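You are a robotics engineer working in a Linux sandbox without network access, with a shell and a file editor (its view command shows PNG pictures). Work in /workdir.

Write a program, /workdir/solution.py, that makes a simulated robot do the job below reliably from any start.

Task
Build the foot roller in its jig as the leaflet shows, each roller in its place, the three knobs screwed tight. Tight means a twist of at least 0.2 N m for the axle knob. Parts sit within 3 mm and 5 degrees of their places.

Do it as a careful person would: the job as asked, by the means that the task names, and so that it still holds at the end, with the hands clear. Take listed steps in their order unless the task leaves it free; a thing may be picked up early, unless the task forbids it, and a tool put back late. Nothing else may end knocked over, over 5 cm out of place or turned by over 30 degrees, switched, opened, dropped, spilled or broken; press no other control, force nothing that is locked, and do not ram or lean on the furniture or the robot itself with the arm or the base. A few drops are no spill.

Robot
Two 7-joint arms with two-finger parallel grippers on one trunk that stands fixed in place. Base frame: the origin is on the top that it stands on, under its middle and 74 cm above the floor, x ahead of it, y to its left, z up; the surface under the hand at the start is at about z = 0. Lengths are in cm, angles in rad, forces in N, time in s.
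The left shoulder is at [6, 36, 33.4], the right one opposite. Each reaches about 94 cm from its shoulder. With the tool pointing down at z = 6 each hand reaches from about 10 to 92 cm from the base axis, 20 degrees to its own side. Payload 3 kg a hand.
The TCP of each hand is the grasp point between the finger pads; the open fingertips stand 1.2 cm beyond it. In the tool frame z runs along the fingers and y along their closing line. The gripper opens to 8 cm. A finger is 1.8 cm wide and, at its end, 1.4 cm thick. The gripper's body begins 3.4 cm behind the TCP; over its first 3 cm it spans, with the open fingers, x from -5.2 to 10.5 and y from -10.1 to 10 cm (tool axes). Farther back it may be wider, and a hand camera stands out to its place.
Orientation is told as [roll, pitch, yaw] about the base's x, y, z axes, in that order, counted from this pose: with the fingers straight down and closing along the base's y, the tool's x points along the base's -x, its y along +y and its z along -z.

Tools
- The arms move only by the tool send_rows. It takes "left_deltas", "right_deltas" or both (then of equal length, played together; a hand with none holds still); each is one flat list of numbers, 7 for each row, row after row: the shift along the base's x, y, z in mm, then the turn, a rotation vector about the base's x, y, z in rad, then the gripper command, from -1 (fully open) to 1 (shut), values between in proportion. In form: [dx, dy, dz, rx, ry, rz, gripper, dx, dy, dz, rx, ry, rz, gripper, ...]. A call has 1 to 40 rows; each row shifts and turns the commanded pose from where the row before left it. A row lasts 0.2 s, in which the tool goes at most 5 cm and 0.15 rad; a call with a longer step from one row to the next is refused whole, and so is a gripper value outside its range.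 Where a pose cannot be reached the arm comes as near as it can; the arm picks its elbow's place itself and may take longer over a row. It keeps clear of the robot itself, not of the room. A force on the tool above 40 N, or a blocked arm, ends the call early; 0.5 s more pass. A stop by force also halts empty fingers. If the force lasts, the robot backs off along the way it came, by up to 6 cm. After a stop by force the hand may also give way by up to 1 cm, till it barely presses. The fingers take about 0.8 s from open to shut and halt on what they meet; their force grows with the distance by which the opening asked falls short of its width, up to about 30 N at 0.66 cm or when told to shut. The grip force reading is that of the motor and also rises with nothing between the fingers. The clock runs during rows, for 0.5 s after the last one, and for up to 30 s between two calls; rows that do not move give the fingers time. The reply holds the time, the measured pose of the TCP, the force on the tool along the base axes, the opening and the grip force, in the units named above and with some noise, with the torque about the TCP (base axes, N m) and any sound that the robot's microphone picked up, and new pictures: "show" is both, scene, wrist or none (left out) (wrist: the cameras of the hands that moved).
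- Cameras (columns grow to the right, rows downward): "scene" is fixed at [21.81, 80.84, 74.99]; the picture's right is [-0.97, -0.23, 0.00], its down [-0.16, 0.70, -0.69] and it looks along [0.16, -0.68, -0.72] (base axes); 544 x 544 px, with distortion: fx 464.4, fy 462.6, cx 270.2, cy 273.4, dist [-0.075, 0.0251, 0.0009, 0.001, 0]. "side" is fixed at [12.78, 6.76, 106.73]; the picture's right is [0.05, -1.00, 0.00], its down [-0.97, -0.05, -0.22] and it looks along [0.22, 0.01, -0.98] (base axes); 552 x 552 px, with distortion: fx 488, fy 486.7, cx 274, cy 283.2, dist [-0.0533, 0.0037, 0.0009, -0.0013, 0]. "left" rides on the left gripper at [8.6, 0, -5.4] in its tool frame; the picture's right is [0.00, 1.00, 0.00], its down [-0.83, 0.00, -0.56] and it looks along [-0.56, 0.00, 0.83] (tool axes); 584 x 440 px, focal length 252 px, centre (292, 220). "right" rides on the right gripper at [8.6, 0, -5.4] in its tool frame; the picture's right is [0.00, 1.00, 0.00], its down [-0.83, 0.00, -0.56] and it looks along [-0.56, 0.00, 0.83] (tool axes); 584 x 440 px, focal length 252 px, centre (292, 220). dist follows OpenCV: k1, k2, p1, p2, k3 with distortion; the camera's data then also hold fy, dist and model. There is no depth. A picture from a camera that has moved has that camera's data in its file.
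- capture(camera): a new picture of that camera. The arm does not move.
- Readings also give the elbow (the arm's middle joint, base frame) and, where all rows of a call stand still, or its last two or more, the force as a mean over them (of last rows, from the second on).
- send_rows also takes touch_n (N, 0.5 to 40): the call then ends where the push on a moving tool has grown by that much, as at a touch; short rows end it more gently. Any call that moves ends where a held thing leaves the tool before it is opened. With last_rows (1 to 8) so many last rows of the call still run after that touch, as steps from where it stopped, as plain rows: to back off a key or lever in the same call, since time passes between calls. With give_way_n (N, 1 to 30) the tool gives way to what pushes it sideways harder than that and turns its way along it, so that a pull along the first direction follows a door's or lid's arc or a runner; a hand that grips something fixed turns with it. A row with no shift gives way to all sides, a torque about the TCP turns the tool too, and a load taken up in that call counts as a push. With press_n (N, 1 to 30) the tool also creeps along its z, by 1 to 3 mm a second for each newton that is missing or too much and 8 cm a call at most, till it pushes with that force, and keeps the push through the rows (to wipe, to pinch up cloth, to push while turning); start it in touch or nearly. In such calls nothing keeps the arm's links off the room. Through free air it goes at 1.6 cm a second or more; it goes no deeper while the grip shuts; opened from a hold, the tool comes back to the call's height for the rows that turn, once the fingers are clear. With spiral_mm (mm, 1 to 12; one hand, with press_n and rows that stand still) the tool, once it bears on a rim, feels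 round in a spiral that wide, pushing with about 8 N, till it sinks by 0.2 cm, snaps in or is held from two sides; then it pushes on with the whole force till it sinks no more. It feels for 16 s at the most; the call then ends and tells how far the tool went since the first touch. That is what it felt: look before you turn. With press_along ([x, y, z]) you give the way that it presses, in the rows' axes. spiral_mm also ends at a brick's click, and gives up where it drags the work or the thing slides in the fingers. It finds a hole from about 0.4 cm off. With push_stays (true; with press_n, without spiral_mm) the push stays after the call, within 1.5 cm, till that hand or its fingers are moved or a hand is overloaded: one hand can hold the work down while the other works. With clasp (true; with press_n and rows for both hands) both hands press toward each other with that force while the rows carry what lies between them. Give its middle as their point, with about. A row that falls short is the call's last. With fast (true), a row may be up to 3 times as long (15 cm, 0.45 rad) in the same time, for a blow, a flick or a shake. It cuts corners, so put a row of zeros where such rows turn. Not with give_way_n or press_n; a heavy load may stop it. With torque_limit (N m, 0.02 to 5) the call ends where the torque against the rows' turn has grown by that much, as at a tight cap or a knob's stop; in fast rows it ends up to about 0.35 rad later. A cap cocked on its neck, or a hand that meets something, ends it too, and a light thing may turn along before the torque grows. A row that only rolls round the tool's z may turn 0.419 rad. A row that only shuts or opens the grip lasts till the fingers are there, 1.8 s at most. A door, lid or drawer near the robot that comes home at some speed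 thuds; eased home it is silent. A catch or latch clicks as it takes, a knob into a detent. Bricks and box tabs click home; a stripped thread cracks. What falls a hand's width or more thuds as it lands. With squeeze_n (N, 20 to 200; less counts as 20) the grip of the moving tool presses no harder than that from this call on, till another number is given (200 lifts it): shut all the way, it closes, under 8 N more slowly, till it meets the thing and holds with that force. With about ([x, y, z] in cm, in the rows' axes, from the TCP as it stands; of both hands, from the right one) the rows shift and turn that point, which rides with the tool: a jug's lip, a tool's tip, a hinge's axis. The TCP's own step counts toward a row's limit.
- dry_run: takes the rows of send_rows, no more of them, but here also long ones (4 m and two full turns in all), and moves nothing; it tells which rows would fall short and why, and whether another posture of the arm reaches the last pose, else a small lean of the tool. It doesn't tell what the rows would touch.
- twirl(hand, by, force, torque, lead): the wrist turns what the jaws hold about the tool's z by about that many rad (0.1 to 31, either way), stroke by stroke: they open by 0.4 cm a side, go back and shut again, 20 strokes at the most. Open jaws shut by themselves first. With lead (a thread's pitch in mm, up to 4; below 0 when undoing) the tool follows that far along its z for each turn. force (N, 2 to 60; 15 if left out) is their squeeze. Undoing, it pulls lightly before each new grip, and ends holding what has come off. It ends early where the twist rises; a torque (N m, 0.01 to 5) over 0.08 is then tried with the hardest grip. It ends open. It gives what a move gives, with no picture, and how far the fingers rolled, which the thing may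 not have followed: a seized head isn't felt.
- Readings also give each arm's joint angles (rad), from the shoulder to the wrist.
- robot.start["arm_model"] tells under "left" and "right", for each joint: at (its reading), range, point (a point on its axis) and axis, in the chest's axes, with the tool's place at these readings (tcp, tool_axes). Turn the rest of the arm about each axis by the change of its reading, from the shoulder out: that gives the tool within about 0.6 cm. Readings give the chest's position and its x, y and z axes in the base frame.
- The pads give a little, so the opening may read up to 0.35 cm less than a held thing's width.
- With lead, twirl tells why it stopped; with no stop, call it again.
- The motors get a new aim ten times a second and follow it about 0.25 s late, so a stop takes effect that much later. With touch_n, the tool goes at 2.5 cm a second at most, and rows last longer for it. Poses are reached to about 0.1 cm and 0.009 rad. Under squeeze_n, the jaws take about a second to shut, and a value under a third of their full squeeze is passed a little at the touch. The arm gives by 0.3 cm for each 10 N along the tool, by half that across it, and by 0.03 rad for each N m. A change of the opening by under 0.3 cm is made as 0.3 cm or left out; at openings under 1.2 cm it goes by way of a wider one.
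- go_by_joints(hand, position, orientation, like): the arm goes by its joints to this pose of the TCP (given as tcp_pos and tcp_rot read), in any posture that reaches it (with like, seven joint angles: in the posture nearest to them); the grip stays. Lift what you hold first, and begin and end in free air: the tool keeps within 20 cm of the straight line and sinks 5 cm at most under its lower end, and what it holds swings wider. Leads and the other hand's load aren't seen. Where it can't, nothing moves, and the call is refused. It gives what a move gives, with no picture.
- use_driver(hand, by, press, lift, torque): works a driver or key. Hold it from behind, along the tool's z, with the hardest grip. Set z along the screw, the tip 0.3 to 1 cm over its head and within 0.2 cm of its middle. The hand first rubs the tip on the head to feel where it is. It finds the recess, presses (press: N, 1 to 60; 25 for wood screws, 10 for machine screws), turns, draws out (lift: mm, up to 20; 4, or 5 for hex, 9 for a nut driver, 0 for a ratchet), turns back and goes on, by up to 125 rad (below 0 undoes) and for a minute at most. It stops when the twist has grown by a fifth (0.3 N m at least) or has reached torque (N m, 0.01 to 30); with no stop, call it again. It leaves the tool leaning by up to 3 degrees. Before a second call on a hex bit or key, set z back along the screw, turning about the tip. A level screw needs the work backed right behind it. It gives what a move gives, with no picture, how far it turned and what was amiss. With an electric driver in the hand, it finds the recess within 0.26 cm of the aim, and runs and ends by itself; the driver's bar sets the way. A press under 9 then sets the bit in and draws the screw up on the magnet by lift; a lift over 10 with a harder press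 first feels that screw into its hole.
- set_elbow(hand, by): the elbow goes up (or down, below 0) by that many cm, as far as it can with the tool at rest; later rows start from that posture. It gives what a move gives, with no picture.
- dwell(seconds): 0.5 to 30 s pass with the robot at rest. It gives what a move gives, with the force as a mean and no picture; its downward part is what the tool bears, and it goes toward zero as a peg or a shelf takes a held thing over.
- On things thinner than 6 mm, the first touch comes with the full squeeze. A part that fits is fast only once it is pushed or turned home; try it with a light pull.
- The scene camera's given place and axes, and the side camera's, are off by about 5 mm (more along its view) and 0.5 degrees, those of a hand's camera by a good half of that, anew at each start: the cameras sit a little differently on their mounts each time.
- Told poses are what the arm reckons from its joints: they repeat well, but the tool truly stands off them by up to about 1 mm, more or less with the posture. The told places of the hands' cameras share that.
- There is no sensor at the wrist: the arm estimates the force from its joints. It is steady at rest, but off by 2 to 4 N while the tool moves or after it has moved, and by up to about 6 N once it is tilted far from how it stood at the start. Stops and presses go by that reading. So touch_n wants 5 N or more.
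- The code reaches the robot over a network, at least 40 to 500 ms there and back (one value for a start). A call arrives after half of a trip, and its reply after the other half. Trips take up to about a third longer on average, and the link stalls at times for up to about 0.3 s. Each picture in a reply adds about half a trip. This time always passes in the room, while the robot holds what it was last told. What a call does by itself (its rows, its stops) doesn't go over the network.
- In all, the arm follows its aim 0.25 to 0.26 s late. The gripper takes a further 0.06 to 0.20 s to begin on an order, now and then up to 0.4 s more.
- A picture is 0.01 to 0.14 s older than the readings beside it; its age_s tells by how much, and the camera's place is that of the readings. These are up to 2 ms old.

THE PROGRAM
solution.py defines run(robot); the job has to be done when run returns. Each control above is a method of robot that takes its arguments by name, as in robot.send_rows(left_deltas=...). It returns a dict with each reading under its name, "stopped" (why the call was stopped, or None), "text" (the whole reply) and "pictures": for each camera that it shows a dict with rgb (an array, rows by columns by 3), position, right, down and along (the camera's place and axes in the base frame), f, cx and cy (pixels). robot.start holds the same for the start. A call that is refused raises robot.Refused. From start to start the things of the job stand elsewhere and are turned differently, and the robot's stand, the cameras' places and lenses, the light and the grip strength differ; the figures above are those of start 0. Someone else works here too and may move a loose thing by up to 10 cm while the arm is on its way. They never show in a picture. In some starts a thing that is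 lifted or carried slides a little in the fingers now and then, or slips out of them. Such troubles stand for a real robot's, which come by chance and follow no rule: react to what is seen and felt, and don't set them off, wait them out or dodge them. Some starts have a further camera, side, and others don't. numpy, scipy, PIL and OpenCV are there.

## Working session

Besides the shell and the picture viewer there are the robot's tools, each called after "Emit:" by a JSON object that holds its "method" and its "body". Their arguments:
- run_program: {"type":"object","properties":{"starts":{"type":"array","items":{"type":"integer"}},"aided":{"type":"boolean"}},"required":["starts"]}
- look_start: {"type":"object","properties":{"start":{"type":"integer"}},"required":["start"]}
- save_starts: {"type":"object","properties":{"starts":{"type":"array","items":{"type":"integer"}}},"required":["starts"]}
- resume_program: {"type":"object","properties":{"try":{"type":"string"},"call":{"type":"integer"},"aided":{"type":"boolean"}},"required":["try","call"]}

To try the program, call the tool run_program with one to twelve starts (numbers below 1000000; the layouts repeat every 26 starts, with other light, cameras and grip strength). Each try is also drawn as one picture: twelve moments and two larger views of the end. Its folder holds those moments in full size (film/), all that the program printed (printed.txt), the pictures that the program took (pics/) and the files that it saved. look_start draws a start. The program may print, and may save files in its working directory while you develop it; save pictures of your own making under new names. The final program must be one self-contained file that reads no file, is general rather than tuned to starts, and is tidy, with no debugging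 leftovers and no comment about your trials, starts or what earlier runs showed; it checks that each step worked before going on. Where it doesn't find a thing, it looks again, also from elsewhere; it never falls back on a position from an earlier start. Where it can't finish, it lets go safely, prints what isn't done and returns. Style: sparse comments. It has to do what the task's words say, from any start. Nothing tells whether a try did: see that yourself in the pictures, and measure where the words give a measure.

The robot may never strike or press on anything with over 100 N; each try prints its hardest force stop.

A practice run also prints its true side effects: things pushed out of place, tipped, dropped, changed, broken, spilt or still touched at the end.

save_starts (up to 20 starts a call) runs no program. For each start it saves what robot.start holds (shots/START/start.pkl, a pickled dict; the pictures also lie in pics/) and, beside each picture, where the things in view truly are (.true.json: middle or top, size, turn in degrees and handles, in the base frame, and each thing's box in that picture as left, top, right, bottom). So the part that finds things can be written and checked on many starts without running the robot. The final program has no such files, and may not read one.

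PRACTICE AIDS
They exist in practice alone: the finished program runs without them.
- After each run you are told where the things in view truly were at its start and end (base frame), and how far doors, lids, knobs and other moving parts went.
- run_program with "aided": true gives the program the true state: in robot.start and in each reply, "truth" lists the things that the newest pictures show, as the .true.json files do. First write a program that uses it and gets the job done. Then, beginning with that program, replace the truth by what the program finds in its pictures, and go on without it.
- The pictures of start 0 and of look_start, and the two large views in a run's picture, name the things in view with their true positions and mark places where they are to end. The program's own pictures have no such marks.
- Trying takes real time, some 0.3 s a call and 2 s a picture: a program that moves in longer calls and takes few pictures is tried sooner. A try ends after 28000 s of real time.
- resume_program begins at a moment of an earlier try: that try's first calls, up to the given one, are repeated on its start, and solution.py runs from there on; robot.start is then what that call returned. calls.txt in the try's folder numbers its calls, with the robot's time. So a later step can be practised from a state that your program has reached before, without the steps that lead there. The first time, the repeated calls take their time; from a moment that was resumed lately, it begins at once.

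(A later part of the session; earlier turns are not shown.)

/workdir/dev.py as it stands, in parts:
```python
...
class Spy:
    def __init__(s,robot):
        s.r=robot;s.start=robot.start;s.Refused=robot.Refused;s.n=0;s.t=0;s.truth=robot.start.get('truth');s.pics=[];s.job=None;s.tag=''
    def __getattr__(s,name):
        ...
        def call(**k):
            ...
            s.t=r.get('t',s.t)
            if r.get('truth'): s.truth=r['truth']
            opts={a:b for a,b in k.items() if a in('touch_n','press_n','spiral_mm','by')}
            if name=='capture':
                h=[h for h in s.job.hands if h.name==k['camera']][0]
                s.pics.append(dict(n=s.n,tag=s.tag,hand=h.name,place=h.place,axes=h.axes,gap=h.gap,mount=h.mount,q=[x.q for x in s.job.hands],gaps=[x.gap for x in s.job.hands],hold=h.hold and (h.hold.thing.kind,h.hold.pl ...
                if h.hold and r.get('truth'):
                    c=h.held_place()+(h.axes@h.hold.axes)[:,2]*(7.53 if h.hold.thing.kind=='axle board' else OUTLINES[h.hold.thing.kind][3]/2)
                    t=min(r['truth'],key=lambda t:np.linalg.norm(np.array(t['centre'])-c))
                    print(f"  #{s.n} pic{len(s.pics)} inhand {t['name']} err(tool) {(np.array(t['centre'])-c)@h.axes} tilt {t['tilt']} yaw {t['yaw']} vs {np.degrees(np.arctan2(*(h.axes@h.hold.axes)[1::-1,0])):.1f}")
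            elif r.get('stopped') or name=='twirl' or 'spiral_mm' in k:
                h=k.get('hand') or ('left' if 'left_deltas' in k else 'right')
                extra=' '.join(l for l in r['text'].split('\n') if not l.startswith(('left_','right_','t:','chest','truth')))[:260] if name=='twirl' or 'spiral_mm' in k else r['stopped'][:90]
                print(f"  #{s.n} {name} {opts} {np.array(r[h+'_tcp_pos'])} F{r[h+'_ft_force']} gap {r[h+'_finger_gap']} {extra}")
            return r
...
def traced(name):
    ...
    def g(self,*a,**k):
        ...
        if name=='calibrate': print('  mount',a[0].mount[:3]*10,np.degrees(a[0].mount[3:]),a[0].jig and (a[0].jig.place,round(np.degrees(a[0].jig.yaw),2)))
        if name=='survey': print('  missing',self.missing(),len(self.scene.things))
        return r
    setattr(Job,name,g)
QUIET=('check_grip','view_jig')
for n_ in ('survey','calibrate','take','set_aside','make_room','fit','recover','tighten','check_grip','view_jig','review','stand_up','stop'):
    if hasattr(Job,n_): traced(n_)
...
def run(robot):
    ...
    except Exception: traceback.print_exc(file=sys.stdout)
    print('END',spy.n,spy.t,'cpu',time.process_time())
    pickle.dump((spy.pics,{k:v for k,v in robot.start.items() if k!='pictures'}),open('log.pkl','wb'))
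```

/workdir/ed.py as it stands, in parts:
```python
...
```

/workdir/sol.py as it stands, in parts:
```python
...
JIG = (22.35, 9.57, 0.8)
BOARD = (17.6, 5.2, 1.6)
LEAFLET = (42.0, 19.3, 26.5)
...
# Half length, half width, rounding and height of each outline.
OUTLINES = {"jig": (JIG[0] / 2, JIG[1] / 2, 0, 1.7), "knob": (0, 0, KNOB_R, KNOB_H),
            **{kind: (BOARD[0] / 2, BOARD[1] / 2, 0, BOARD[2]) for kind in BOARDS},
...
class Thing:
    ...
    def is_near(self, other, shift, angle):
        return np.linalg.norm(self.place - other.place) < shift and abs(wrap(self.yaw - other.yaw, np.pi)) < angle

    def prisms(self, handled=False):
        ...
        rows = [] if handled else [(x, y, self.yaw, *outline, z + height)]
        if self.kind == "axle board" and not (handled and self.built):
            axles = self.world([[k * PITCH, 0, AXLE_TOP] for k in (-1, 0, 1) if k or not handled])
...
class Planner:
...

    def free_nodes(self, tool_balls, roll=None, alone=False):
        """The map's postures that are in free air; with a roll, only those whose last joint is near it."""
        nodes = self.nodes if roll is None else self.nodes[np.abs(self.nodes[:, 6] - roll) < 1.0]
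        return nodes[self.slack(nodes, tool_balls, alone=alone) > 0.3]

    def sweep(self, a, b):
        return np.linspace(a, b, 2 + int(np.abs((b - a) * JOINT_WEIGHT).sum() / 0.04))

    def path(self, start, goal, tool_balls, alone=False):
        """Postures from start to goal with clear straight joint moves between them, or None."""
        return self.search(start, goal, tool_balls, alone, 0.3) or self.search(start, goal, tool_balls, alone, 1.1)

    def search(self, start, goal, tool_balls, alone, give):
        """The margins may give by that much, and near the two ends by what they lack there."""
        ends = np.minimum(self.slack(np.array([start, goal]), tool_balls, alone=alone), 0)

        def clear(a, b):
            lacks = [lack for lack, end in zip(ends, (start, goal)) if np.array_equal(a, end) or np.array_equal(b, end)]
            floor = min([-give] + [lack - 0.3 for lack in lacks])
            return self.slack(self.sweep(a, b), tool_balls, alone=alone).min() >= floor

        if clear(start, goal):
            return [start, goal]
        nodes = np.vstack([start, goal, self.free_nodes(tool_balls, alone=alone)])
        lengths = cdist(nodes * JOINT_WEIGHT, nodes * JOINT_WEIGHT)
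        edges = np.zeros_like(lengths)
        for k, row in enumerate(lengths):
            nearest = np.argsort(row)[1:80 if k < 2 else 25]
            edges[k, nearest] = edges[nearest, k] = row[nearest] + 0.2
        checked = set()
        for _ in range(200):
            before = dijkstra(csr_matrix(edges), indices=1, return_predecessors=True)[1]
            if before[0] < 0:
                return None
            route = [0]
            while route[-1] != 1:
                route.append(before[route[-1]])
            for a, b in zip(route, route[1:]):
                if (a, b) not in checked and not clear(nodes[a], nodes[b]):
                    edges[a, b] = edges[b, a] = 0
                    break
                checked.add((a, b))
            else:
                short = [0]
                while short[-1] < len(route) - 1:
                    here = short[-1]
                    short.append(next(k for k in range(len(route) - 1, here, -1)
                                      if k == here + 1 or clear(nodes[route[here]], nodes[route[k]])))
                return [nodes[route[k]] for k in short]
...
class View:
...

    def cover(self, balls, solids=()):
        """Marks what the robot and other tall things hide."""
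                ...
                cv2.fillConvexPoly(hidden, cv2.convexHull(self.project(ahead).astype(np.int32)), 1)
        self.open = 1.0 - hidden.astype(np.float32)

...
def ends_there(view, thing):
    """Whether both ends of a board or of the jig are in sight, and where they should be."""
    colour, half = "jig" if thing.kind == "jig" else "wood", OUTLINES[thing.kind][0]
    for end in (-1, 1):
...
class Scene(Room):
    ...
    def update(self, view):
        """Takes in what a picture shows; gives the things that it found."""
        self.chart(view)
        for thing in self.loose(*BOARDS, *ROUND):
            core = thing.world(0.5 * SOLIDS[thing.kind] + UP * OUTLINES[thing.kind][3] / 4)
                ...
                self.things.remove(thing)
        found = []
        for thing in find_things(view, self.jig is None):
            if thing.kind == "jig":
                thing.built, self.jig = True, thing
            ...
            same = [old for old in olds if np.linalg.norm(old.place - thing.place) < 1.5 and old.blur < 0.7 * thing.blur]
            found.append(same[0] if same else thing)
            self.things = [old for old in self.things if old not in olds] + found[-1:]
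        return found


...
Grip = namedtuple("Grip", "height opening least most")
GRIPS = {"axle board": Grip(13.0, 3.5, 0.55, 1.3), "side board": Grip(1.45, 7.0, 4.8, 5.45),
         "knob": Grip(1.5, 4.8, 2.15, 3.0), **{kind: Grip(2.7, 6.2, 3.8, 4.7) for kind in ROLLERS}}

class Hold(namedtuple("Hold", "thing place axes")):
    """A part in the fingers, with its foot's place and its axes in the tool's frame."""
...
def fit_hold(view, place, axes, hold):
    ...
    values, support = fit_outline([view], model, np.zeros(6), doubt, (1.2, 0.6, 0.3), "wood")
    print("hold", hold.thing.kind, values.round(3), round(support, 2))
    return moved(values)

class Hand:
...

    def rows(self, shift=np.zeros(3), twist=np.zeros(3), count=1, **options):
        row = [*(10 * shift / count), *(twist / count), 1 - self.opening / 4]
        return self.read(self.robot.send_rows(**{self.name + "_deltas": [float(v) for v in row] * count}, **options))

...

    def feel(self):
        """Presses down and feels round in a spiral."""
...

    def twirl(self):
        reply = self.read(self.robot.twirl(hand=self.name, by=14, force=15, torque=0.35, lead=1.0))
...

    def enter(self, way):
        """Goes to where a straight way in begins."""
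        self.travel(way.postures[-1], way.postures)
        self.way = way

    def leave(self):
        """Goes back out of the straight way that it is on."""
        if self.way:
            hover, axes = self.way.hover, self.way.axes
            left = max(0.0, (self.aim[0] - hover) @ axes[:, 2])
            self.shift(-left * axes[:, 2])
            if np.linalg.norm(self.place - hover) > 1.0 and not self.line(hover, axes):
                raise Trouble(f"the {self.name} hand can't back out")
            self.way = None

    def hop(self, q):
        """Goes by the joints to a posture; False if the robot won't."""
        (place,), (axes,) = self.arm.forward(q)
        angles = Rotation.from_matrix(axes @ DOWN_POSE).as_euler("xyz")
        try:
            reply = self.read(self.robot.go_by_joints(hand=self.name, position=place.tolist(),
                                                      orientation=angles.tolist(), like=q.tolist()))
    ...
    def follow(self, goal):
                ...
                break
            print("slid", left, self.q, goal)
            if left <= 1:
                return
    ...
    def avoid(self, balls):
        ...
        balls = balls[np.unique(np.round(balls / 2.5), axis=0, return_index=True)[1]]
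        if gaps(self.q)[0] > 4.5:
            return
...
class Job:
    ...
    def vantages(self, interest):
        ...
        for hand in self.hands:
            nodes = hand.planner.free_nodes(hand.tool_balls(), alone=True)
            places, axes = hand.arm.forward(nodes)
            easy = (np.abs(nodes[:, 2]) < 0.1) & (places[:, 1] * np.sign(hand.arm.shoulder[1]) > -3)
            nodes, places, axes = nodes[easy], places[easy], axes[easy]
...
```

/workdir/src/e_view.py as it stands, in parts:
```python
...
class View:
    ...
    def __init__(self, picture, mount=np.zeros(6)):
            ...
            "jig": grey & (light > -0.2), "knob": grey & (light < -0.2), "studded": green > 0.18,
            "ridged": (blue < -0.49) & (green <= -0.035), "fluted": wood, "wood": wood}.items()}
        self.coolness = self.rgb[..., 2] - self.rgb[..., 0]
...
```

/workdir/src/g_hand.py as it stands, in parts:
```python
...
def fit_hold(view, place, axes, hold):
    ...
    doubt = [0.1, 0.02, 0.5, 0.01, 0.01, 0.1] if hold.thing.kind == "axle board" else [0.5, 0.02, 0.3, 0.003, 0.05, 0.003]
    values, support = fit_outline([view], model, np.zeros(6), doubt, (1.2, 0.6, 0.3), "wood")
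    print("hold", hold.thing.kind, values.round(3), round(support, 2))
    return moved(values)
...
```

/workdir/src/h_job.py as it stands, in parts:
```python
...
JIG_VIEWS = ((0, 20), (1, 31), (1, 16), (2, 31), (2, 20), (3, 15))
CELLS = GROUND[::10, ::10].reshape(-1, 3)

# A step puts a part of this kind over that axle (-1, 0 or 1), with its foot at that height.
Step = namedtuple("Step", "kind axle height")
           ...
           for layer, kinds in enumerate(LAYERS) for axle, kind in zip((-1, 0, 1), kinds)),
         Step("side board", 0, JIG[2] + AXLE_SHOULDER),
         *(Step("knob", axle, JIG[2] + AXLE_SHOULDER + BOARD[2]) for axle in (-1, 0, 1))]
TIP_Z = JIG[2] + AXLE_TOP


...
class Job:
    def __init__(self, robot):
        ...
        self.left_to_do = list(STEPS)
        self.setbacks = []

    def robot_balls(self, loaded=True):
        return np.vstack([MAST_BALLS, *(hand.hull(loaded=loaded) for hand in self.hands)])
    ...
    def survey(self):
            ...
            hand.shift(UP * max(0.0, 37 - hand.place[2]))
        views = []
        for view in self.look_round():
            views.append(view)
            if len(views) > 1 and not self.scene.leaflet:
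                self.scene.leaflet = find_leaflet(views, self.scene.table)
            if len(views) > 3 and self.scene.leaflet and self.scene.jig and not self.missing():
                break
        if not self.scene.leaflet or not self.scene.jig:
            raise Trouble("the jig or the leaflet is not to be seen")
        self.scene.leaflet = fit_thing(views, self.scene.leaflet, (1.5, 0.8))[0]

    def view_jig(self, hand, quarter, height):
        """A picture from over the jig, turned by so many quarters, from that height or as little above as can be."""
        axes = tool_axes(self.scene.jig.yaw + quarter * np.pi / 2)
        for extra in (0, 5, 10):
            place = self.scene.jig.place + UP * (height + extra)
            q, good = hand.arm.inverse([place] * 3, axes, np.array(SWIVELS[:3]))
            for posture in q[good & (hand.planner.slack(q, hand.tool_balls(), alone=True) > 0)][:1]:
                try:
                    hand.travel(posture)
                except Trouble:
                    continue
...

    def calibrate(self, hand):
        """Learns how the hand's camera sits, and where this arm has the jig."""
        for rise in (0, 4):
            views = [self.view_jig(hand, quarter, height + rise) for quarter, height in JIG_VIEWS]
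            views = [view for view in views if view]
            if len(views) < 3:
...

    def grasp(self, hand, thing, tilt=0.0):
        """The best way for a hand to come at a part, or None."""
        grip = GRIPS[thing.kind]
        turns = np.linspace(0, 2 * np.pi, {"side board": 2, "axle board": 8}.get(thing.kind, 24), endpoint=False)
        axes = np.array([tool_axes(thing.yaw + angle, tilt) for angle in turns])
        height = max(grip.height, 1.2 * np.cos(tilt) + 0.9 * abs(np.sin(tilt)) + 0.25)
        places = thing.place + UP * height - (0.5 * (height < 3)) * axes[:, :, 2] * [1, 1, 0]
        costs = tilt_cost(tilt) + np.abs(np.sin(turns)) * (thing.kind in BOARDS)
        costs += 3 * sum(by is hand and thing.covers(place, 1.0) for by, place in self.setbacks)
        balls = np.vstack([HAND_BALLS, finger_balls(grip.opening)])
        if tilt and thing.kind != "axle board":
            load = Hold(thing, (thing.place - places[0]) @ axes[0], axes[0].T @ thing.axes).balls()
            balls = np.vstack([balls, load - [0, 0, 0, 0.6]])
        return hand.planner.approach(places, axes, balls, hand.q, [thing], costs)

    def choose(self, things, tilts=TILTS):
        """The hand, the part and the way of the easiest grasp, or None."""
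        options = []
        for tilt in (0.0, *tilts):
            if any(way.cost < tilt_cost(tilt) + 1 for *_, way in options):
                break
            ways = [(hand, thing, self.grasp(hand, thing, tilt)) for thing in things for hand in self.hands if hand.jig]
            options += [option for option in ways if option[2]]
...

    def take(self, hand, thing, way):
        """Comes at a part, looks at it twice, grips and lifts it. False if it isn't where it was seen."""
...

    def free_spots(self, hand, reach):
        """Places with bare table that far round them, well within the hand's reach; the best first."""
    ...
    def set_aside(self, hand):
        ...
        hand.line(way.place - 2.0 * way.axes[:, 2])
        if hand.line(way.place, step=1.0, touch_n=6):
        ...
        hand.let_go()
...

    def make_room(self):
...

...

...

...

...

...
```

```bash
cd /workdir && cat > t16.py <<'E'
from t8 import *
def f(c): return f'{c[0].name[0]} {c[2].cost:.1f} t{np.arccos(np.clip(-c[2].axes[2,2],-1,1)):.2f} h{c[2].hover[2]:.0f}' if c else 'NONE'
for i,xy in ((6,(45,-6)),(18,(47,14)),(19,(48,-18)),(20,(44,23)),(21,(26,-5))):
    J=world(i);S=J.scene;t=min(S.things,key=lambda t:np.linalg.norm(t.place[:2]-xy))
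    out=[i,t.kind,t.place,round(np.degrees(t.yaw)),'jig',S.jig.place,'leaf',S.leaflet.place,f(J.choose([t]))]
    S.things.remove(S.loose('axle board')[0]);out.append(f(J.choose([t])))
    b=slot(S.jig,STEPS[0]);b.built=True;S.things.append(b);out.append(f(J.choose([t])))
    print(*out)
E
python t16.py; sh lg.sh 013 18 150 | head -12
```

```text
6 fluted [45.3 -5.5  0. ] -154 jig [38.   0.8  0. ] leaf [51.76 10.71  0.  ] l 1.3 t0.00 h21 l 1.3 t0.00 h21 NONE
18 side board [47.4 14.3  0. ] -81 jig [38.4 12.   0. ] leaf [55.56  9.61  0.  ] NONE NONE NONE
19 knob [ 48.2 -17.8   0. ] -43 jig [ 38.  -23.7   0. ] leaf [ 53.96 -20.71   0.  ] l 0.1 t0.00 h20 l 0.1 t0.00 h20 l 2.0 t0.00 h20
20 knob [44.1 23.2  0. ] 16 jig [37.8 16.5  0. ] leaf [48.75  6.    0.  ] l 3.9 t0.00 h20 l 3.9 t0.00 h20 NONE
21 knob [26.3 -4.7  0. ] -45 jig [32.5 -4.4  0. ] leaf [52.35 -9.    0.  ] l 4.1 t0.00 h20 l 4.1 t0.00 h20 l 10.3 t0.30 h22
== 18
#0 t0 pic0 survey
  missing set() 15
#10 t21 pic4 calibrate left
  mount [-0.71  1.46  4.32] [0.07 0.   0.02] (array([37.5 , 10.99,  0.  ]), np.float64(90.07))
#24 t48 pic10 calibrate right
  mount [-1.67 -0.48  3.6 ] [0.17 0.1  0.11] (array([37.52, 11.  ,  0.  ]), np.float64(89.91))
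#35 t69 pic14 make_room
#35 t69 pic14 fit axle board,0,0.8
#35 t69 pic14 take right axle board@[27.52 34.41  0.  ] cost2.2 tilt0.00 yaw1.5
  #48 pic17 inhand axle board err(tool) [-0.03  0.    0.03] tilt 0 yaw -90.0 vs 90.0
hold axle board [-0.02  0.    0.06 -0.   -0.   -0.  ] 0.95
```

```bash
cd /workdir && cat > t17.py <<'E'
from t8 import *
J=world(18);S=J.scene;t=S.loose('side board')[0];print(np.degrees(S.leaflet.yaw),[(x.kind,x.place[:2]) for x in S.things if np.linalg.norm(x.place-t.place)<20])
balls=np.vstack([HAND_BALLS,finger_balls(7)])
for along in (-5,-2.5,0,2.5,5):
  for a in (0,np.pi):
    ax=tool_axes(t.yaw+a);p=t.world([along,0,1.45]);H=p+balls[:,:3]@ax.T;g=S.distance(H,[t])-balls[:,3];k=g.argmin();print(along,round(a),round(g[k],2),balls[k],H[k])
E
python t17.py
```

```text
-93.0 [('jig', array([38.4, 12. ])), ('side board', array([47.4, 14.3])), ('studded', array([48.3, -5.3])), ('knob', array([40., 27.]))]
-5 0 -1.45 [ 0.3  -4.2   0.45  0.75] [42.42 18.88  1.  ]
-5 3 -1.45 [-0.3   4.2   0.45  0.75] [42.42 18.88  1.  ]
-2.5 0 -1.12 [ 0.3  -4.2   0.45  0.75] [42.81 16.41  1.  ]
-2.5 3 -1.12 [-0.3   4.2   0.45  0.75] [42.81 16.41  1.  ]
0 0 -0.73 [ 0.3  -4.2   0.45  0.75] [43.2  13.94  1.  ]
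0 3 -0.73 [-0.3   4.2   0.45  0.75] [43.2  13.94  1.  ]
2.5 0 -0.34 [ 0.3  -4.2   0.45  0.75] [43.6  11.47  1.  ]
2.5 3 -0.34 [-0.3   4.2   0.45  0.75] [43.6  11.47  1.  ]
5 0 -0.12 [ 0.   -4.5  -1.    1.05] [43.74  8.66  2.45]
5 3 -0.12 [ 0.    4.5  -1.    1.05] [43.74  8.66  2.45]
```

```bash
cd /workdir && rm -rf src_old && cp -r src src_old && python - <<'E'
from ed import *
# room
sub('src/c_room.py','''"jig": (JIG[0] / 2, JIG[1] / 2, 0, 1.7),''','''"jig": (JIG[0] / 2, JIG[1] / 2, 0, JIG[2]),''')
sub('src/c_room.py','''        return np.linalg.norm(self.place - other.place) < shift and abs(wrap(self.yaw - other.yaw, np.pi)) < angle
''','''        aligned = self.kind in ROUND or abs(wrap(self.yaw - other.yaw, np.pi)) < angle
        return aligned and np.linalg.norm(self.place - other.place) < shift
''')
sub('src/c_room.py','''        if self.kind == "axle board" and not''','''        if self.kind == "jig" and not handled:
            rows.append((x, y, self.yaw, BOARD[0] / 2 + 1, BOARD[1] / 2 + 1, 0, FENCE_TOP))
        if self.kind == "axle board" and not''')
sub('src/a_head.py','''BOARD = (17.6''','''FENCE_TOP = 1.7
BOARD = (17.6''')
# planner
between('src/d_plan.py','    def free_nodes(','    def sweep','''    def free_nodes(self, tool_balls, roll=None, alone=False):
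        """The map's postures that are in free air, and their slack; with a roll, only those near it."""
        nodes = self.nodes if roll is None else self.nodes[np.abs(self.nodes[:, 6] - roll) < 1.0]
        slack = self.slack(nodes, tool_balls, alone=alone)
        return nodes[slack > 0.3], slack[slack > 0.3]

''')
between('src/d_plan.py','    def path(',None,'''    def path(self, start, goal, tool_balls, alone=False):
        """Postures from start to goal with clear straight joint moves between them, or None."""
        ends = np.array([start, goal])
        places, axes = self.arm.forward(ends)
        least = self.slack(ends, tool_balls, alone=alone) - 0.3
        nodes = slack = None
        # The slack that is asked for grows with the distance from the two ends, up to a wish.
        for wish, growth in ((3.0, 0.15), (1.0, 0.1), (-0.3, 0.05), (-1.1, 0.02)):
            def clear(a, b):
                q = self.sweep(a, b)
                asked = (least + growth * cdist(self.arm.forward(q)[0], places)).min(1)
                return (self.slack(q, tool_balls, alone=alone) >= np.minimum(asked, wish)).all()

            if clear(start, goal):
                return [start, goal]
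            if nodes is None:
                nodes, slack = self.free_nodes(tool_balls, alone=alone)
                lifts = [self.arm.inverse(places + UP * rise, axes, seed=ends)[0] for rise in (5, 12)]
            route = find_route(np.vstack([ends, *lifts, nodes[slack > wish]]), clear)
            if route:
                return route
        return None


def find_route(nodes, clear):
    """A short way from the first posture to the second by way of the others, or None."""
    lengths = cdist(nodes * JOINT_WEIGHT, nodes * JOINT_WEIGHT)
    edges = np.zeros_like(lengths)
    for k, row in enumerate(lengths):
        nearest = np.argsort(row)[1:50 if k < 6 else 25]
        edges[k, nearest] = edges[nearest, k] = row[nearest] + 0.2
    edges, checked = csr_matrix(edges), set()
    for _ in range(200):
        costs, before = dijkstra(edges, indices=1, return_predecessors=True)
        if costs[0] > 1e3:
            return None
        route = [0]
        while route[-1] != 1:
            route.append(before[route[-1]])
        for a, b in zip(route, route[1:]):
            if (a, b) not in checked and not clear(nodes[a], nodes[b]):
                edges[a, b] = edges[b, a] = 1e4
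                break
            checked.add((a, b))
        else:
            short = [0]
            while short[-1] < len(route) - 1:
                here = short[-1]
                short.append(next(k for k in range(len(route) - 1, here, -1)
                                  if k == here + 1 or clear(nodes[route[here]], nodes[route[k]])))
            return [nodes[route[k]] for k in short]
    return None


''')
# view
sub('src/e_view.py','self.open = 1.0 - hidden.astype(np.float32)','self.open[hidden > 0] = 0')
sub('src/e_view.py','def cover(self, balls, solids=()):','def cover(self, balls=np.zeros((0, 4)), solids=()):')
sub('src/f_scene.py','''        """Takes in what a picture shows; gives the things that it found."""
        self.chart(view)
''','''        """Takes in what a picture shows. Things are sought only once the leaflet's drawings can be left out."""
        self.chart(view)
        if not self.leaflet:
            return
''')
between('src/f_scene.py','        found = []','            if thing.kind == "jig"','''        for thing in find_things(view, self.jig is None):
''')
sub('src/f_scene.py','''            found.append(same[0] if same else thing)
            self.things = [old for old in self.things if old not in olds] + found[-1:]
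        return found
''','''            self.things = [old for old in self.things if old not in olds] + (same[:1] or [thing])
''')
# hand
between('src/g_hand.py','GRIPS = {','class Hold','''GRIPS = {"axle board": Grip(12.4, 3.5, 0.55, 1.3), "side board": Grip(1.45, 6.5, 4.8, 5.45),
         "knob": Grip(1.5, 4.5, 2.15, 3.0), **{kind: Grip(2.7, 5.9, 3.8, 4.7) for kind in ROLLERS}}


''')
between('src/g_hand.py','    def feel(','    def twirl','''    def touch_down(self, height, step):
        """Lowers the held part's foot to a height, or until it rests on something; gives the height it came to."""
        for force in (6, 9):
            if self.shift(UP * (height - self.held_place()[2]), step=step, touch_n=force):
                break
            step = 0.2 if self.held_place()[2] - height < 8 else step
        return self.held_place()[2]

''')
between('src/g_hand.py','    def enter(','    def hop(','''    def enter(self, way):
        """Goes to where a straight way in begins, and makes sure that the robot would go in and out again."""
        self.travel(way.postures[-1], way.postures)
        self.way = way
        rows = [float(v) for sign in (1, -1) for v in [*(sign * (way.place - way.hover)), 0, 0, 0, self.order()] * 10]
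        if "would fall short" in self.robot.dry_run(**{self.name + "_deltas": rows})["text"]:
            raise Trouble(f"the {self.name} hand would come too near the robot")

    def leave(self):
        """Goes back out of the straight way that it is on."""
        if self.way:
            way, self.way = self.way, None
            left = (self.aim[0] - way.hover) @ way.axes[:, 2]
            if left > 0.1:
                self.way = way
                self.shift(-left * way.axes[:, 2])
                self.way = None
            if np.linalg.norm(self.place - way.hover) > 2.0 and not (self.line(way.hover, way.axes) or self.hop(way.postures[-1])):
                raise Trouble(f"the {self.name} hand can't back out")

''')
sub('src/g_hand.py','''            way, self.way = self.way, None
            left = (self.aim[0] - way.hover) @ way.axes[:, 2]
            if left > 0.1:
                self.way = way
                self.shift(-left * way.axes[:, 2])
                self.way = None
            if np.linalg.norm(self.place - way.hover) > 2.0 and not (self.line(way.hover, way.axes) or self.hop(way.postures[-1])):
                raise Trouble(f"the {self.name} hand can't back out")
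''','''            _, axes, hover, postures, _ = self.way
            left = (self.aim[0] - hover) @ axes[:, 2]
            if left > 0.1:
                self.shift(-left * axes[:, 2])
            self.way = None
            if np.linalg.norm(self.place - hover) > 2.0 and not (self.line(hover, axes) or self.hop(postures[-1])):
                raise Trouble(f"the {self.name} hand can't back out")
''')
sub('src/g_hand.py','''    def rows(self, shift=np.zeros(3), twist=np.zeros(3), count=1, **options):
        row = [*(10 * shift / count), *(twist / count), 1 - self.opening / 4]
''','''    def order(self):
        return 1 - self.opening / 4

    def rows(self, shift=np.zeros(3), twist=np.zeros(3), count=1, **options):
        row = [*(10 * shift / count), *(twist / count), self.order()]
''')
between('src/g_hand.py','        if gaps(self.q)[0] > 4.5:',None,'''        now = gaps(self.q)[0]
        if now > 7.5:
            return
        self.planner.other = self.other.hull()
        nodes, slack = self.planner.free_nodes(self.tool_balls(), self.q[6])
        room = gaps(nodes)
        merit = (np.minimum(room, 9) + 0.2 * np.minimum(room, 20) + 0.5 * np.minimum(slack, 7)
                 - np.linalg.norm((nodes - self.q) * JOINT_WEIGHT, axis=1))
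        for k in np.argsort(-merit)[:4]:
            if room[k] > now + 0.7 and self.planner.path(self.q, nodes[k], self.tool_balls()):
                return self.travel(nodes[k], polite=True)


''')
sub('src/g_hand.py','''            print("slid", left, self.q, goal)
''','')
sub('src/g_hand.py','''    print("hold", hold.thing.kind, values.round(3), round(support, 2))
''','')
sub('src/h_job.py','nodes = hand.planner.free_nodes(hand.tool_balls(), alone=True)\n','nodes, slack = hand.planner.free_nodes(hand.tool_balls(), alone=True)\n')
sub('src/h_job.py','easy = (np.abs(nodes[:, 2]) < 0.1) & (','easy = (slack > 2) & (np.abs(nodes[:, 2]) < 0.1) & (')
E
cat > t18.py <<'E'
from rl import *
import sol
ims=[]
for run in sorted(glob.glob('runs/013_start*')):
    run=run[5:];P=runlog(run)
    for p in P:
        if p['hold'] and p['hold'][0] in BOARDS and p['tag']=='check_grip':
            v=view(p);kind=p['hold'][0];e,t=true_held(p)
            top=p['place']+(p['hold'][1]+e+np.array([[x,y,1.52] for x in (-7.5,-3,3,7.5) for y in (-1.6,1.6)])@p['hold'][2].T)@p['axes'].T
            out=p['place']+(p['hold'][1]+e+np.array([[x,y,1.52] for x in (-7.5,-3,3,7.5) for y in (-3.3,3.3)])@p['hold'][2].T)@p['axes'].T
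            a=sample(v.tones[...,0],v.project(top));b=sample(v.tones[...,0],v.project(out))
            print(run,p['n'],kind,round(p['place'][2]),'own',np.percentile(a,[15,50,85]),'around',np.percentile(b,[0,50]),e)
E
sh mk.sh; python t18.py
```

```text
013_start0 52 axle board 20 own [-0.82 -0.74 -0.66] around [-0.38 -0.13] [-0.02  0.01  0.06]
013_start0 55 axle board 15 own [-0.82 -0.74 -0.66] around [-0.46 -0.35] [-0.04 -0.02  0.01]
013_start0 313 side board 21 own [-0.84 -0.8  -0.73] around [-0.42  0.04] [-0.11  0.   -0.04]
013_start0 316 side board 18 own [-0.85 -0.8  -0.74] around [-0.03  0.02] [-0.05  0.02  0.06]
013_start1 44 axle board 20 own [-0.82 -0.71 -0.61] around [-0.44 -0.06] [-0.    0.05 -0.03]
013_start1 47 axle board 16 own [-0.82 -0.72 -0.61] around [-0.47 -0.33] [-0.    0.   -0.06]
013_start1 275 side board 21 own [-0.86 -0.79 -0.73] around [-0.4  -0.31] [0.05 0.04 0.06]
013_start1 278 side board 18 own [-0.86 -0.79 -0.73] around [-0.34  0.02] [-0.03  0.01  0.03]
013_start16 68 axle board 20 own [-0.82 -0.71 -0.63] around [-0.46 -0.18] [-0.01  0.01  0.06]
013_start16 71 axle board 16 own [-0.8  -0.71 -0.63] around [-0.48 -0.34] [ 0.02  0.05 -0.13]
013_start16 252 side board 21 own [-0.85 -0.72 -0.55] around [-0.35 -0.19] [-0.22  0.09 -0.01]
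013_start16 255 side board 18 own [-0.84 -0.72 -0.54] around [-0.43 -0.03] [0.01 0.02 0.04]
013_start18 48 axle board 20 own [-0.79 -0.71 -0.42] around [-0.34 -0.06] [-0.03  0.    0.03]
013_start18 51 axle board 16 own [-0.78 -0.7  -0.38] around [-0.42 -0.34] [ 0.01 -0.05 -0.11]
013_start19 55 axle board 20 own [-0.85 -0.81 -0.73] around [-0.26 -0.21] [ 0.02 -0.02  0.  ]
013_start19 58 axle board 16 own [-0.84 -0.81 -0.73] around [-0.46 -0.39] [ 0.06 -0.01  0.01]
013_start19 281 side board 21 own [-0.85 -0.77 -0.57] around [-0.46 -0.03] [-0.06 -0.02  0.07]
013_start19 284 side board 18 own [-0.86 -0.79 -0.58] around [-0.06 -0.02] [-0.02  0.11  0.08]
013_start21 63 axle board 20 own [-0.84 -0.77 -0.68] around [-0.29 -0.09] [ 0.01 -0.03  0.03]
013_start21 66 axle board 16 own [-0.84 -0.77 -0.68] around [-0.47 -0.38] [ 0.03 -0.01 -0.09]
013_start4 70 axle board 20 own [-0.84 -0.79 -0.37] around [-0.46 -0.1 ] [-0.06  0.01  0.4 ]
013_start4 73 axle board 16 own [-0.84 -0.77 -0.55] around [-0.49 -0.4 ] [-0. -0.  0.]
013_start4 97 axle board 20 own [-0.85 -0.81 -0.77] around [-0.49 -0.35] [-0.21 -0.02  0.81]
013_start4 100 axle board 16 own [-0.83 -0.79 -0.75] around [-0.45 -0.4 ] [ 0.08  0.02 -0.03]
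013_start4 128 axle board 20 own [-0.85 -0.81 -0.79] around [-0.36 -0.06] [-0.01 -0.   -0.02]
013_start4 131 axle board 16 own [-0.84 -0.81 -0.77] around [-0.44 -0.4 ] [ 0.03  0.01 -0.06]
013_start4 311 side board 21 own [-0.83 -0.8  -0.73] around [-0.45  0.04] [-0.01  0.02  0.02]
013_start4 314 side board 18 own [-0.83 -0.8  -0.74] around [-0.02  0.01] [ 0.01 -0.06  0.07]
013_start6 79 axle board 20 own [-0.8  -0.69 -0.59] around [-0.41 -0.11] [-0.12  0.07  0.01]
013_start6 82 axle board 16 own [-0.8  -0.68 -0.57] around [-0.44 -0.33] [-0.07  0.05 -0.11]
013_start9 57 axle board 20 own [-0.89 -0.84 -0.76] around [-0.32 -0.08] [ 0.06  0.09 -0.07]
013_start9 60 axle board 16 own [-0.89 -0.83 -0.76] around [-0.47 -0.41] [ 0.04  0.09 -0.08]
013_start9 291 side board 21 own [-0.92 -0.83 -0.75] around [-0.44  0.04] [0.09 0.05 0.01]
013_start9 294 side board 18 own [-0.89 -0.85 -0.76] around [-0.03  0.01] [ 0.12 -0.    0.03]
```

```bash
cd /workdir && python - <<'E'
from ed import *
sub('src/e_view.py','"fluted": wood, "wood": wood}.items()}','"fluted": wood, "wood": wood,\n            "board": wood & (blue < -0.57)}.items()}')
sub('src/g_hand.py','(1.2, 0.6, 0.3), "wood")\n    return moved(values)','(1.2, 0.6, 0.3), "board")\n    return moved(values) if support > 0.3 else hold')
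sub('src/g_hand.py','''            step = 0.2 if self.held_place()[2] - height < 8 else step
''','')
sub('src/h_job.py','''TIP_Z = JIG[2] + AXLE_TOP
''','''TIP_Z, SHOULDER_Z = JIG[2] + AXLE_TOP, JIG[2] + AXLE_SHOULDER
OFFSETS = np.stack(np.meshgrid(*[np.linspace(-0.7, 0.7, 71)] * 2, 0.0, indexing="ij"), -1)[:, :, 0]
''')
sub('src/h_job.py','''Step("side board", 0, JIG[2] + AXLE_SHOULDER),''','''Step("side board", 0, SHOULDER_Z),''')
sub('src/h_job.py','''Step("knob", axle, JIG[2] + AXLE_SHOULDER + BOARD[2])''','''Step("knob", axle, SHOULDER_Z + BOARD[2])''')
sub('src/h_job.py','''TIP_Z, SHOULDER_Z = JIG[2] + AXLE_TOP, JIG[2] + AXLE_SHOULDER
''','')
sub('src/h_job.py','''# A step puts''','''TIP_Z, SHOULDER_Z = JIG[2] + AXLE_TOP, JIG[2] + AXLE_SHOULDER

# A step puts''')
sub('src/h_job.py','''.reshape(-1, 3)

TIP_Z''','''.reshape(-1, 3)
TIP_Z''')
sub('src/h_job.py','''        self.setbacks = []
''','''        self.setbacks = []
        self.roomy = []
''')
between('src/h_job.py','        views = []\n        for view in self.look_round():','    def view_jig','''        views = []
        for view in self.look_round():
            views.append(view)
            if len(views) > 1 and not self.scene.leaflet:
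                self.scene.leaflet = find_leaflet(views, self.scene.table)
                for earlier in views if self.scene.leaflet else ():
                    earlier.cover(solids=self.scene.screens(False))
                    self.scene.update(earlier)
            if len(views) > 3 and self.scene.jig and not self.missing():
                break
        if not self.scene.jig:
            raise Trouble("the jig is not to be seen")
        self.scene.leaflet = fit_thing(views, self.scene.leaflet, (1.5, 0.8))[0]
        for hand in self.hands:
            self.calibrate(hand)
        if not any(hand.jig for hand in self.hands):
            self.scene.things.remove(self.scene.jig)
            self.scene.jig = None
            raise Trouble("the jig is not where it seemed to be")

''')
between('src/h_job.py','    def view_jig','    def calibrate','''    def view_from(self, hand, place, yaw):
        """A picture with the fingers straight down at a place, or as little above it as can be; else None."""
        for extra in (0, 5, 10):
            q, good = hand.arm.inverse([place + UP * extra] * 3, tool_axes(yaw), np.array(SWIVELS[:3]))
            for posture in q[good & (hand.planner.slack(q, hand.tool_balls(), alone=True) > 0)][:1]:
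                try:
                    hand.travel(posture)
                except Trouble:
                    continue
                return self.look(hand, at_work=True)
        return None

''')
sub('src/h_job.py','''            views = [self.view_jig(hand, quarter, height + rise) for quarter, height in JIG_VIEWS]
''','''            jig = self.scene.jig
            views = [self.view_from(hand, jig.place + UP * (height + rise), jig.yaw + quarter * np.pi / 2)
                     for quarter, height in JIG_VIEWS]
''')
between('src/h_job.py','    def grasp(','    def choose','''    def grasp(self, hand, thing, tilt=0.0):
        """The best way for a hand to come at a part, or None."""
        grip, count = GRIPS[thing.kind], {"side board": 2, "axle board": 8}.get(thing.kind, 24)
        turns, shifts = (grid.ravel() for grid in np.meshgrid(
            np.arange(count) * 2 * np.pi / count, (0, -2.5, 2.5) if thing.kind == "side board" else 0))
        axes = np.array([tool_axes(thing.yaw + angle, tilt) for angle in turns])
        if thing.kind == "axle board":
            places = np.tile(thing.place + UP * (grip.height + 0.6 * bool(tilt)), (count, 1))
        else:
            height = max(grip.height, 1.2 * np.cos(tilt) + 0.9 * abs(np.sin(tilt)) + 0.25)
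            places = thing.world(np.outer(shifts, [1, 0, 0]) + UP * height) - 0.5 * axes[:, :, 2] * [1, 1, 0]
        costs = tilt_cost(tilt) + np.abs(np.sin(turns)) * (thing.kind in BOARDS) + np.abs(shifts)
        for by, way in self.setbacks:
            if by is hand and thing.covers(way.place, 1.5):
                costs += 1 + 5 * (np.linalg.norm(axes - way.axes, axis=(1, 2)) < 0.7)
        balls = np.vstack([HAND_BALLS, finger_balls(grip.opening)])
        if tilt and thing.kind != "axle board":
            load = Hold(thing, (thing.place - places[0]) @ axes[0], axes[0].T @ thing.axes).balls()
            balls = np.vstack([balls, load - [0, 0, 0, 0.6]])
        return hand.planner.approach(places, axes, balls, hand.q, [thing], costs)

''')
between('src/h_job.py','    def take(','    def free_spots','''    def locate(self, hand, thing):
        """Where exactly a part stands, seen from just over it; None if it is not there."""
        view = self.look(hand)
        found, support = fit_thing([view], thing, (0.8, 0.4))
        if support < 0.4 or not found.is_near(thing, 1.0, 0.1):
            return None
        if thing.kind in ROLLERS:
            bore, contrast = find_hole(view, found.place + UP * (ROLLER_H - 0.1), np.eye(3), BORE_R, 0.5)
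            if contrast > 0.4:
                found.place[:2] = bore[:2]
        return found

    def take(self, hand, thing, way):
        """Comes at a part, looks at it twice, grips and lifts it. False if it isn't where it was seen."""
        grip, planned = GRIPS[thing.kind], thing
        hand.leave()
        hand.grip(grip.opening)
        self.setbacks.append((hand, way))
        hand.enter(way)
        self.scene.update(self.look(hand))
        thing = next((new for new in self.scene.loose(thing.kind) if new.is_near(planned, 0.6, 0.06)), None)
        if not thing or hand.planner.slack(way.postures, hand.tool_balls(), True, [thing], alone=True).min() < -0.3:
            self.setbacks.pop()
            return False

        hand.line(way.place - 4.8 * way.axes[:, 2])
        found = self.locate(hand, planned)
        if not found:
            self.scene.things.remove(thing)
            hand.leave()
            self.scene.update(self.look(hand))
            return False
        swing = turn(UP * (found.yaw - planned.yaw))
        place, axes = found.place + swing @ (way.place - planned.place), swing @ way.axes
        hand.line(place - 4.0 * axes[:, 2], axes)
        if not any(hand.line(place, step=1.0, touch_n=force) or np.linalg.norm(hand.place - place) < 0.3 for force in (8, 10)):
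            raise Trouble(f"the fingers met something on their way to the {thing.kind} part")
        hand.grip(0.0)
        if not grip.least < hand.gap < grip.most:
            gap = hand.gap
            hand.grip(grip.opening)
            raise Trouble(f"the fingers closed to {gap} cm on the {thing.kind} part")
        if found.kind != "axle board":
            found.yaw = yaw_of(hand.axes)
        offset = (found.place - hand.place) @ hand.axes
        hand.hold = Hold(found, offset * [1, 0, 1], hand.axes.T @ found.axes)
        self.scene.things.remove(thing)
        self.setbacks.pop()
        hand.shift(UP * 1.0)
        hand.leave()
        return True

''')
sub('src/h_job.py','''        if hand.line(way.place, step=1.0, touch_n=6):
            hand.shift(-1.6 * UP, step=0.4, touch_n=6)
''','''        hand.line(way.place, step=1.0, touch_n=6)
        hand.touch_down(-0.6, 0.3)
''')
between('src/h_job.py','    def make_room(',None,'''    def make_room(self):
        """Moves away the parts that could not be reached once the build stands beside them."""
        scene = self.scene
        for _ in range(4):
            near = [thing for thing in scene.loose("side board", *ROUND)
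                    if scene.jig.covers(thing.place, 14) and not any(thing.is_near(old, 0.7, 0.1) for old in self.roomy)]
            things = scene.things
            scene.things = [scene.jig, *scene.loose("side board", *ROUND), *(slot(scene.jig, step) for step in STEPS)]
            self.roomy += [thing for thing in near if self.choose([thing])]
            scene.things = things
            choice = self.choose([thing for thing in near if thing not in self.roomy])
            if not choice:
                return
            if self.take(*choice):
                self.set_aside(choice[0])

    # Building

    def hold_over(self, hand, goal, height):
        """Brings the held part upright over its place, with its foot at that height."""
        yaw = goal.yaw + np.pi * ((hand.axes @ hand.hold.axes)[:, 0] @ goal.axes[:, 0] < 0)
        hand.line(*hand.hold.tool_pose(goal.place * [1, 1, 0] + UP * height, yaw))

    def lower(self, hand, goal, height, depth, tries):
        """Lowers the held part toward a height until its foot is below depth. False if it keeps landing on a rim.

        Each touch rules out the places round it, and the next is made where the way in most likely is.
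        """
        spread = np.linalg.norm(OFFSETS @ hand.axes * [1, 1.4, 0], axis=2)
        belief = np.exp(-(spread / 0.11) ** 2 / 2) + 0.03 * np.exp(-(spread / 0.3) ** 2 / 2)
        step = 0.5 if goal.kind in ROLLERS else 0.2
        for _ in range(tries):
            level = hand.touch_down(height, step)
            if level < depth:
                return True
            away = np.linalg.norm(OFFSETS - (hand.held_place() - goal.place) * [1, 1, 0], axis=2)
            play = PLAY[goal.kind]
            if goal.kind in ROLLERS and level > (TIP_Z + SHOULDER_Z) / 2:
                play = 0.26
            elif goal.kind in ROLLERS:
                belief[away > 0.36] *= 0.05
            belief[away < play] *= 0.1
            best = OFFSETS.reshape(-1, 3)[cv2.GaussianBlur(belief, (0, 0), 30 * play).argmax()]
            hand.shift(UP * 0.35)
            hand.shift((goal.place + best - hand.aim[0] - hand.aim[1] @ hand.hold.place) * [1, 1, 0])
        return False

    def seat_board(self, hand, goal):
        for _ in range(2):
            hand.hold = fit_hold(self.look(hand, at_work=True), hand.place, hand.axes, hand.hold)
            self.hold_over(hand, goal, (FENCE_TOP if goal.kind == "axle board" else TIP_Z) + 0.7)
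            if self.lower(hand, goal, goal.place[2] - 0.5, goal.place[2] + 0.4, 6):
                return hand.let_go()
            hand.shift(UP * (hand.way.hover[2] - hand.place[2]))
        raise Trouble(f"the {goal.kind} does not go into its place")

    def thread_roller(self, hand, goal):
        self.hold_over(hand, goal, TIP_Z + 1.0)
        if not self.lower(hand, goal, RELEASE_Z, RELEASE_Z + 0.5, 9):
            raise Trouble(f"the {goal.kind} roller does not go onto its axle")
        hand.let_go()

    def screw_knob(self, hand, goal):
        """Feels the top of the stud from off its middle, sets the knob in below that, and screws it down."""
        aside = 0.35 * hand.axes[:, 1]
        self.hold_over(hand, Thing("knob", goal.place + aside, goal.yaw), TIP_Z + 1.0)
        top = hand.touch_down(TIP_Z - 0.7, 0.2)
        hand.shift(UP * 0.35)
        hand.shift(-aside)
        if abs(top - TIP_Z - 0.25) > 0.6 or not self.lower(hand, goal, top - 0.8, top - 0.16, 16):
            raise Trouble("the knob does not go onto its stud")
        hand.hold = None
        for _ in range(5):
            text = hand.twirl()["text"]
            if "rose to the torque" in text:
                return
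            if hand.gap < GRIPS["knob"].least:
                raise Slipped("knob", hand.place)
            hand.line(goal.place + UP * max(hand.place[2] - goal.place[2], 1.6), hand.way.axes)
        raise Trouble("the knob does not come tight")

    def is_in_place(self, hand, goal):
        """Looks across the row: where the far half of a part's top should be, an empty place shows jig or table."""
        yaws = goal.yaw + np.array([-0.5, 0.5]) * np.pi
        for yaw in sorted(yaws, key=lambda yaw: abs(hand.q[6] - hand.arm.sense * wrap(yaw - yaw_of(hand.axes)) + 0.8)):
            toward = tool_axes(yaw)[:, 0]
            view = self.view_from(hand, goal.place * [1, 1, 0] + 4 * toward + UP * 26, yaw)
            if view:
                length, width, rounding, height = OUTLINES[goal.kind]
                spots = [goal.place + UP * height + x * (length + 0.4 * rounding) * goal.axes[:, 0]
                         - y * (width + rounding) * toward for x in np.linspace(-0.8, 0.8, 6) for y in (0.55, 0.65, 0.75)]
                self.shares = view.share("wood" if goal.kind in BOARDS else goal.kind, np.array(spots))
                return self.shares > 0.3
        return None

    def fit(self, step):
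        hand = self.fetch(step.kind)
        goal = slot(hand.jig, step)
        built = [thing for thing in self.scene.things if thing.built]
        height = {"knob": TIP_Z - 0.3, **dict.fromkeys(ROLLERS, RELEASE_Z)}.get(step.kind, step.height)
        way = self.way_to(hand, goal.place * [1, 1, 0] + UP * height, (goal.yaw, goal.yaw + np.pi), built)
        if not way:
            raise Trouble(f"the {hand.name} hand can't reach the jig")
        hand.enter(way)
        lost = None
        try:
            action = self.seat_board if step.kind in BOARDS else self.thread_roller if step.kind in ROLLERS else self.screw_knob
            action(hand, goal)
        except Slipped as slipped:
            if step.kind == "knob":
                raise
            lost = slipped
            hand.grip(GRIPS[step.kind].opening)
        goal.built = True
        self.scene.things.append(goal)
        hand.leave()
        if self.is_in_place(hand, goal) is False:
            self.scene.things.remove(goal)
            raise lost or Slipped(step.kind, goal.place)
        self.left_to_do.remove(step)

    def recover(self, trouble):
        for hand in self.hands:
            if not hand.hold and hand.gap < 1:
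                hand.grip(4.0)
            hand.leave()
            if hand.hold:
                self.set_aside(hand)
        if isinstance(trouble, Slipped):
            for _ in self.look_round(trouble.place, 6):
                if trouble.kind not in self.missing():
                    break

    def attempt(self, action, *arguments):
        """Tries an action until it works, seven times at most, and three times for the same trouble."""
        troubles = []
        while True:
            try:
                if troubles:
                    self.recover(troubles[-1])
                return action(*arguments)
            except Trouble as trouble:
                troubles.append(trouble)
                if len(troubles) == 7 or sum(str(old) == str(trouble) for old in troubles) == 4:
                    raise
                print(f"Trying again: {trouble}.")

    def work(self):
        self.attempt(self.survey)
        while self.left_to_do:
            self.attempt(self.make_room)
            self.attempt(self.fit, self.left_to_do[0])


def run(robot):
    job = Job(robot)
    try:
        job.work()
    except Trouble as trouble:
        print(f"Not done, as {trouble}:", ", ".join(step.kind for step in job.left_to_do))
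''')
sub('src/h_job.py','''OFFSETS = np''','''RELEASE_Z = TIP_Z - 5.45

# How far off its place each part may come down and still go in.
PLAY = {"axle board": 0.12, "side board": 0.08, "knob": 0.055, **dict.fromkeys(ROLLERS, 0.11)}
OFFSETS = np''')
# dev logging
sub('dev.py',"QUIET=('check_grip','view_jig')","QUIET=('view_from','make_room','is_in_place','thread_roller','seat_board','screw_knob')")
sub('dev.py',"'tighten','check_grip','view_jig','review','stand_up','stop'","'view_from','is_in_place','thread_roller','seat_board','screw_knob','stand_up','stop'")
sub('dev.py',"        if name=='survey'","        if name=='is_in_place': R.shares.append((a[1].kind[:3],round(float(self.shares),2)));r or print('  NOT IN PLACE',r,self.shares)\n        if name=='survey'")
sub('dev.py',"s.job=None;s.tag=''","s.job=None;s.tag='';s.shares=[];s.calls=[];s.leaf=None")
sub('dev.py',"            if r.get('truth'): s.truth=r['truth']\n","""            if r.get('truth'): s.truth=r['truth']
            s.calls.append((s.n,name,s.tag,k,{a:b for a,b in r.items() if a not in('pictures','truth')},[h.aim for h in s.job.hands]))
            for t in r.get('truth') or ():
                if 'leaflet' in t['name']:
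                    if s.leaf and t['centre']!=s.leaf: print(f'  #{s.n} LEAFLET MOVED',s.leaf,t['centre'])
                    s.leaf=t['centre']
            if name=='go_by_joints' and np.abs(np.array(r[k['hand']+'_joint angles'])-k['like']).max()>0.3: print(f'  #{s.n} POSTURE',np.array(r[k['hand']+'_joint angles']),np.array(k['like']))
            if name=='dry_run':
                if 'short' in r['text']: print(f'  #{s.n} DRY',r['text'][-170:])
                return r
""")
sub('dev.py',"""                print(f"  #{s.n} {name} {opts} {np.array(r[h+'_tcp_pos'])} F{r[h+'_ft_force']} gap {r[h+'_finger_gap']} {extra}")""","""                H=s.job.hands[HANDS.index(h)];foot=np.array(r[h+'_tcp_pos'])+(H.axes@H.hold.place if H.hold else 0)
                print(f"  #{s.n} {name} {opts} {foot} F{r[h+'_ft_force']} gap {r[h+'_finger_gap']} {extra}")""")
sub('dev.py',"    print('END',spy.n,spy.t,'cpu',time.process_time())\n","    print('END',spy.n,spy.t,'cpu',time.process_time(),'low shares',[x for x in spy.shares if x[1]<0.9])\n    pickle.dump(spy.calls,open('calls.pkl','wb'))\n")
E
sh mk.sh; grep -n "build\b\|built" src/h_job.py | head -20
```

```text
44:        """A picture from a hand. At work, the held part and the build are not masked."""
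235:        from_build = outside(along - BOARD[0] / 2, across - BOARD[1] / 2)
239:                 + 0.3 * np.minimum(spots[:, 0], 24) - 0.3 * np.abs(from_arms[0] - 48) - 0.05 * from_build)
240:        good = (room > 1.5) & (from_build > reach + 8) & (from_arms[1] > reach + 20) & (self.scene.wall_distance(spots) > 15)
293:        """Moves away the parts that could not be reached once the build stands beside them."""
390:        built = [thing for thing in self.scene.things if thing.built]
392:        way = self.way_to(hand, goal.place * [1, 1, 0] + UP * height, (goal.yaw, goal.yaw + np.pi), built)
405:        goal.built = True
```

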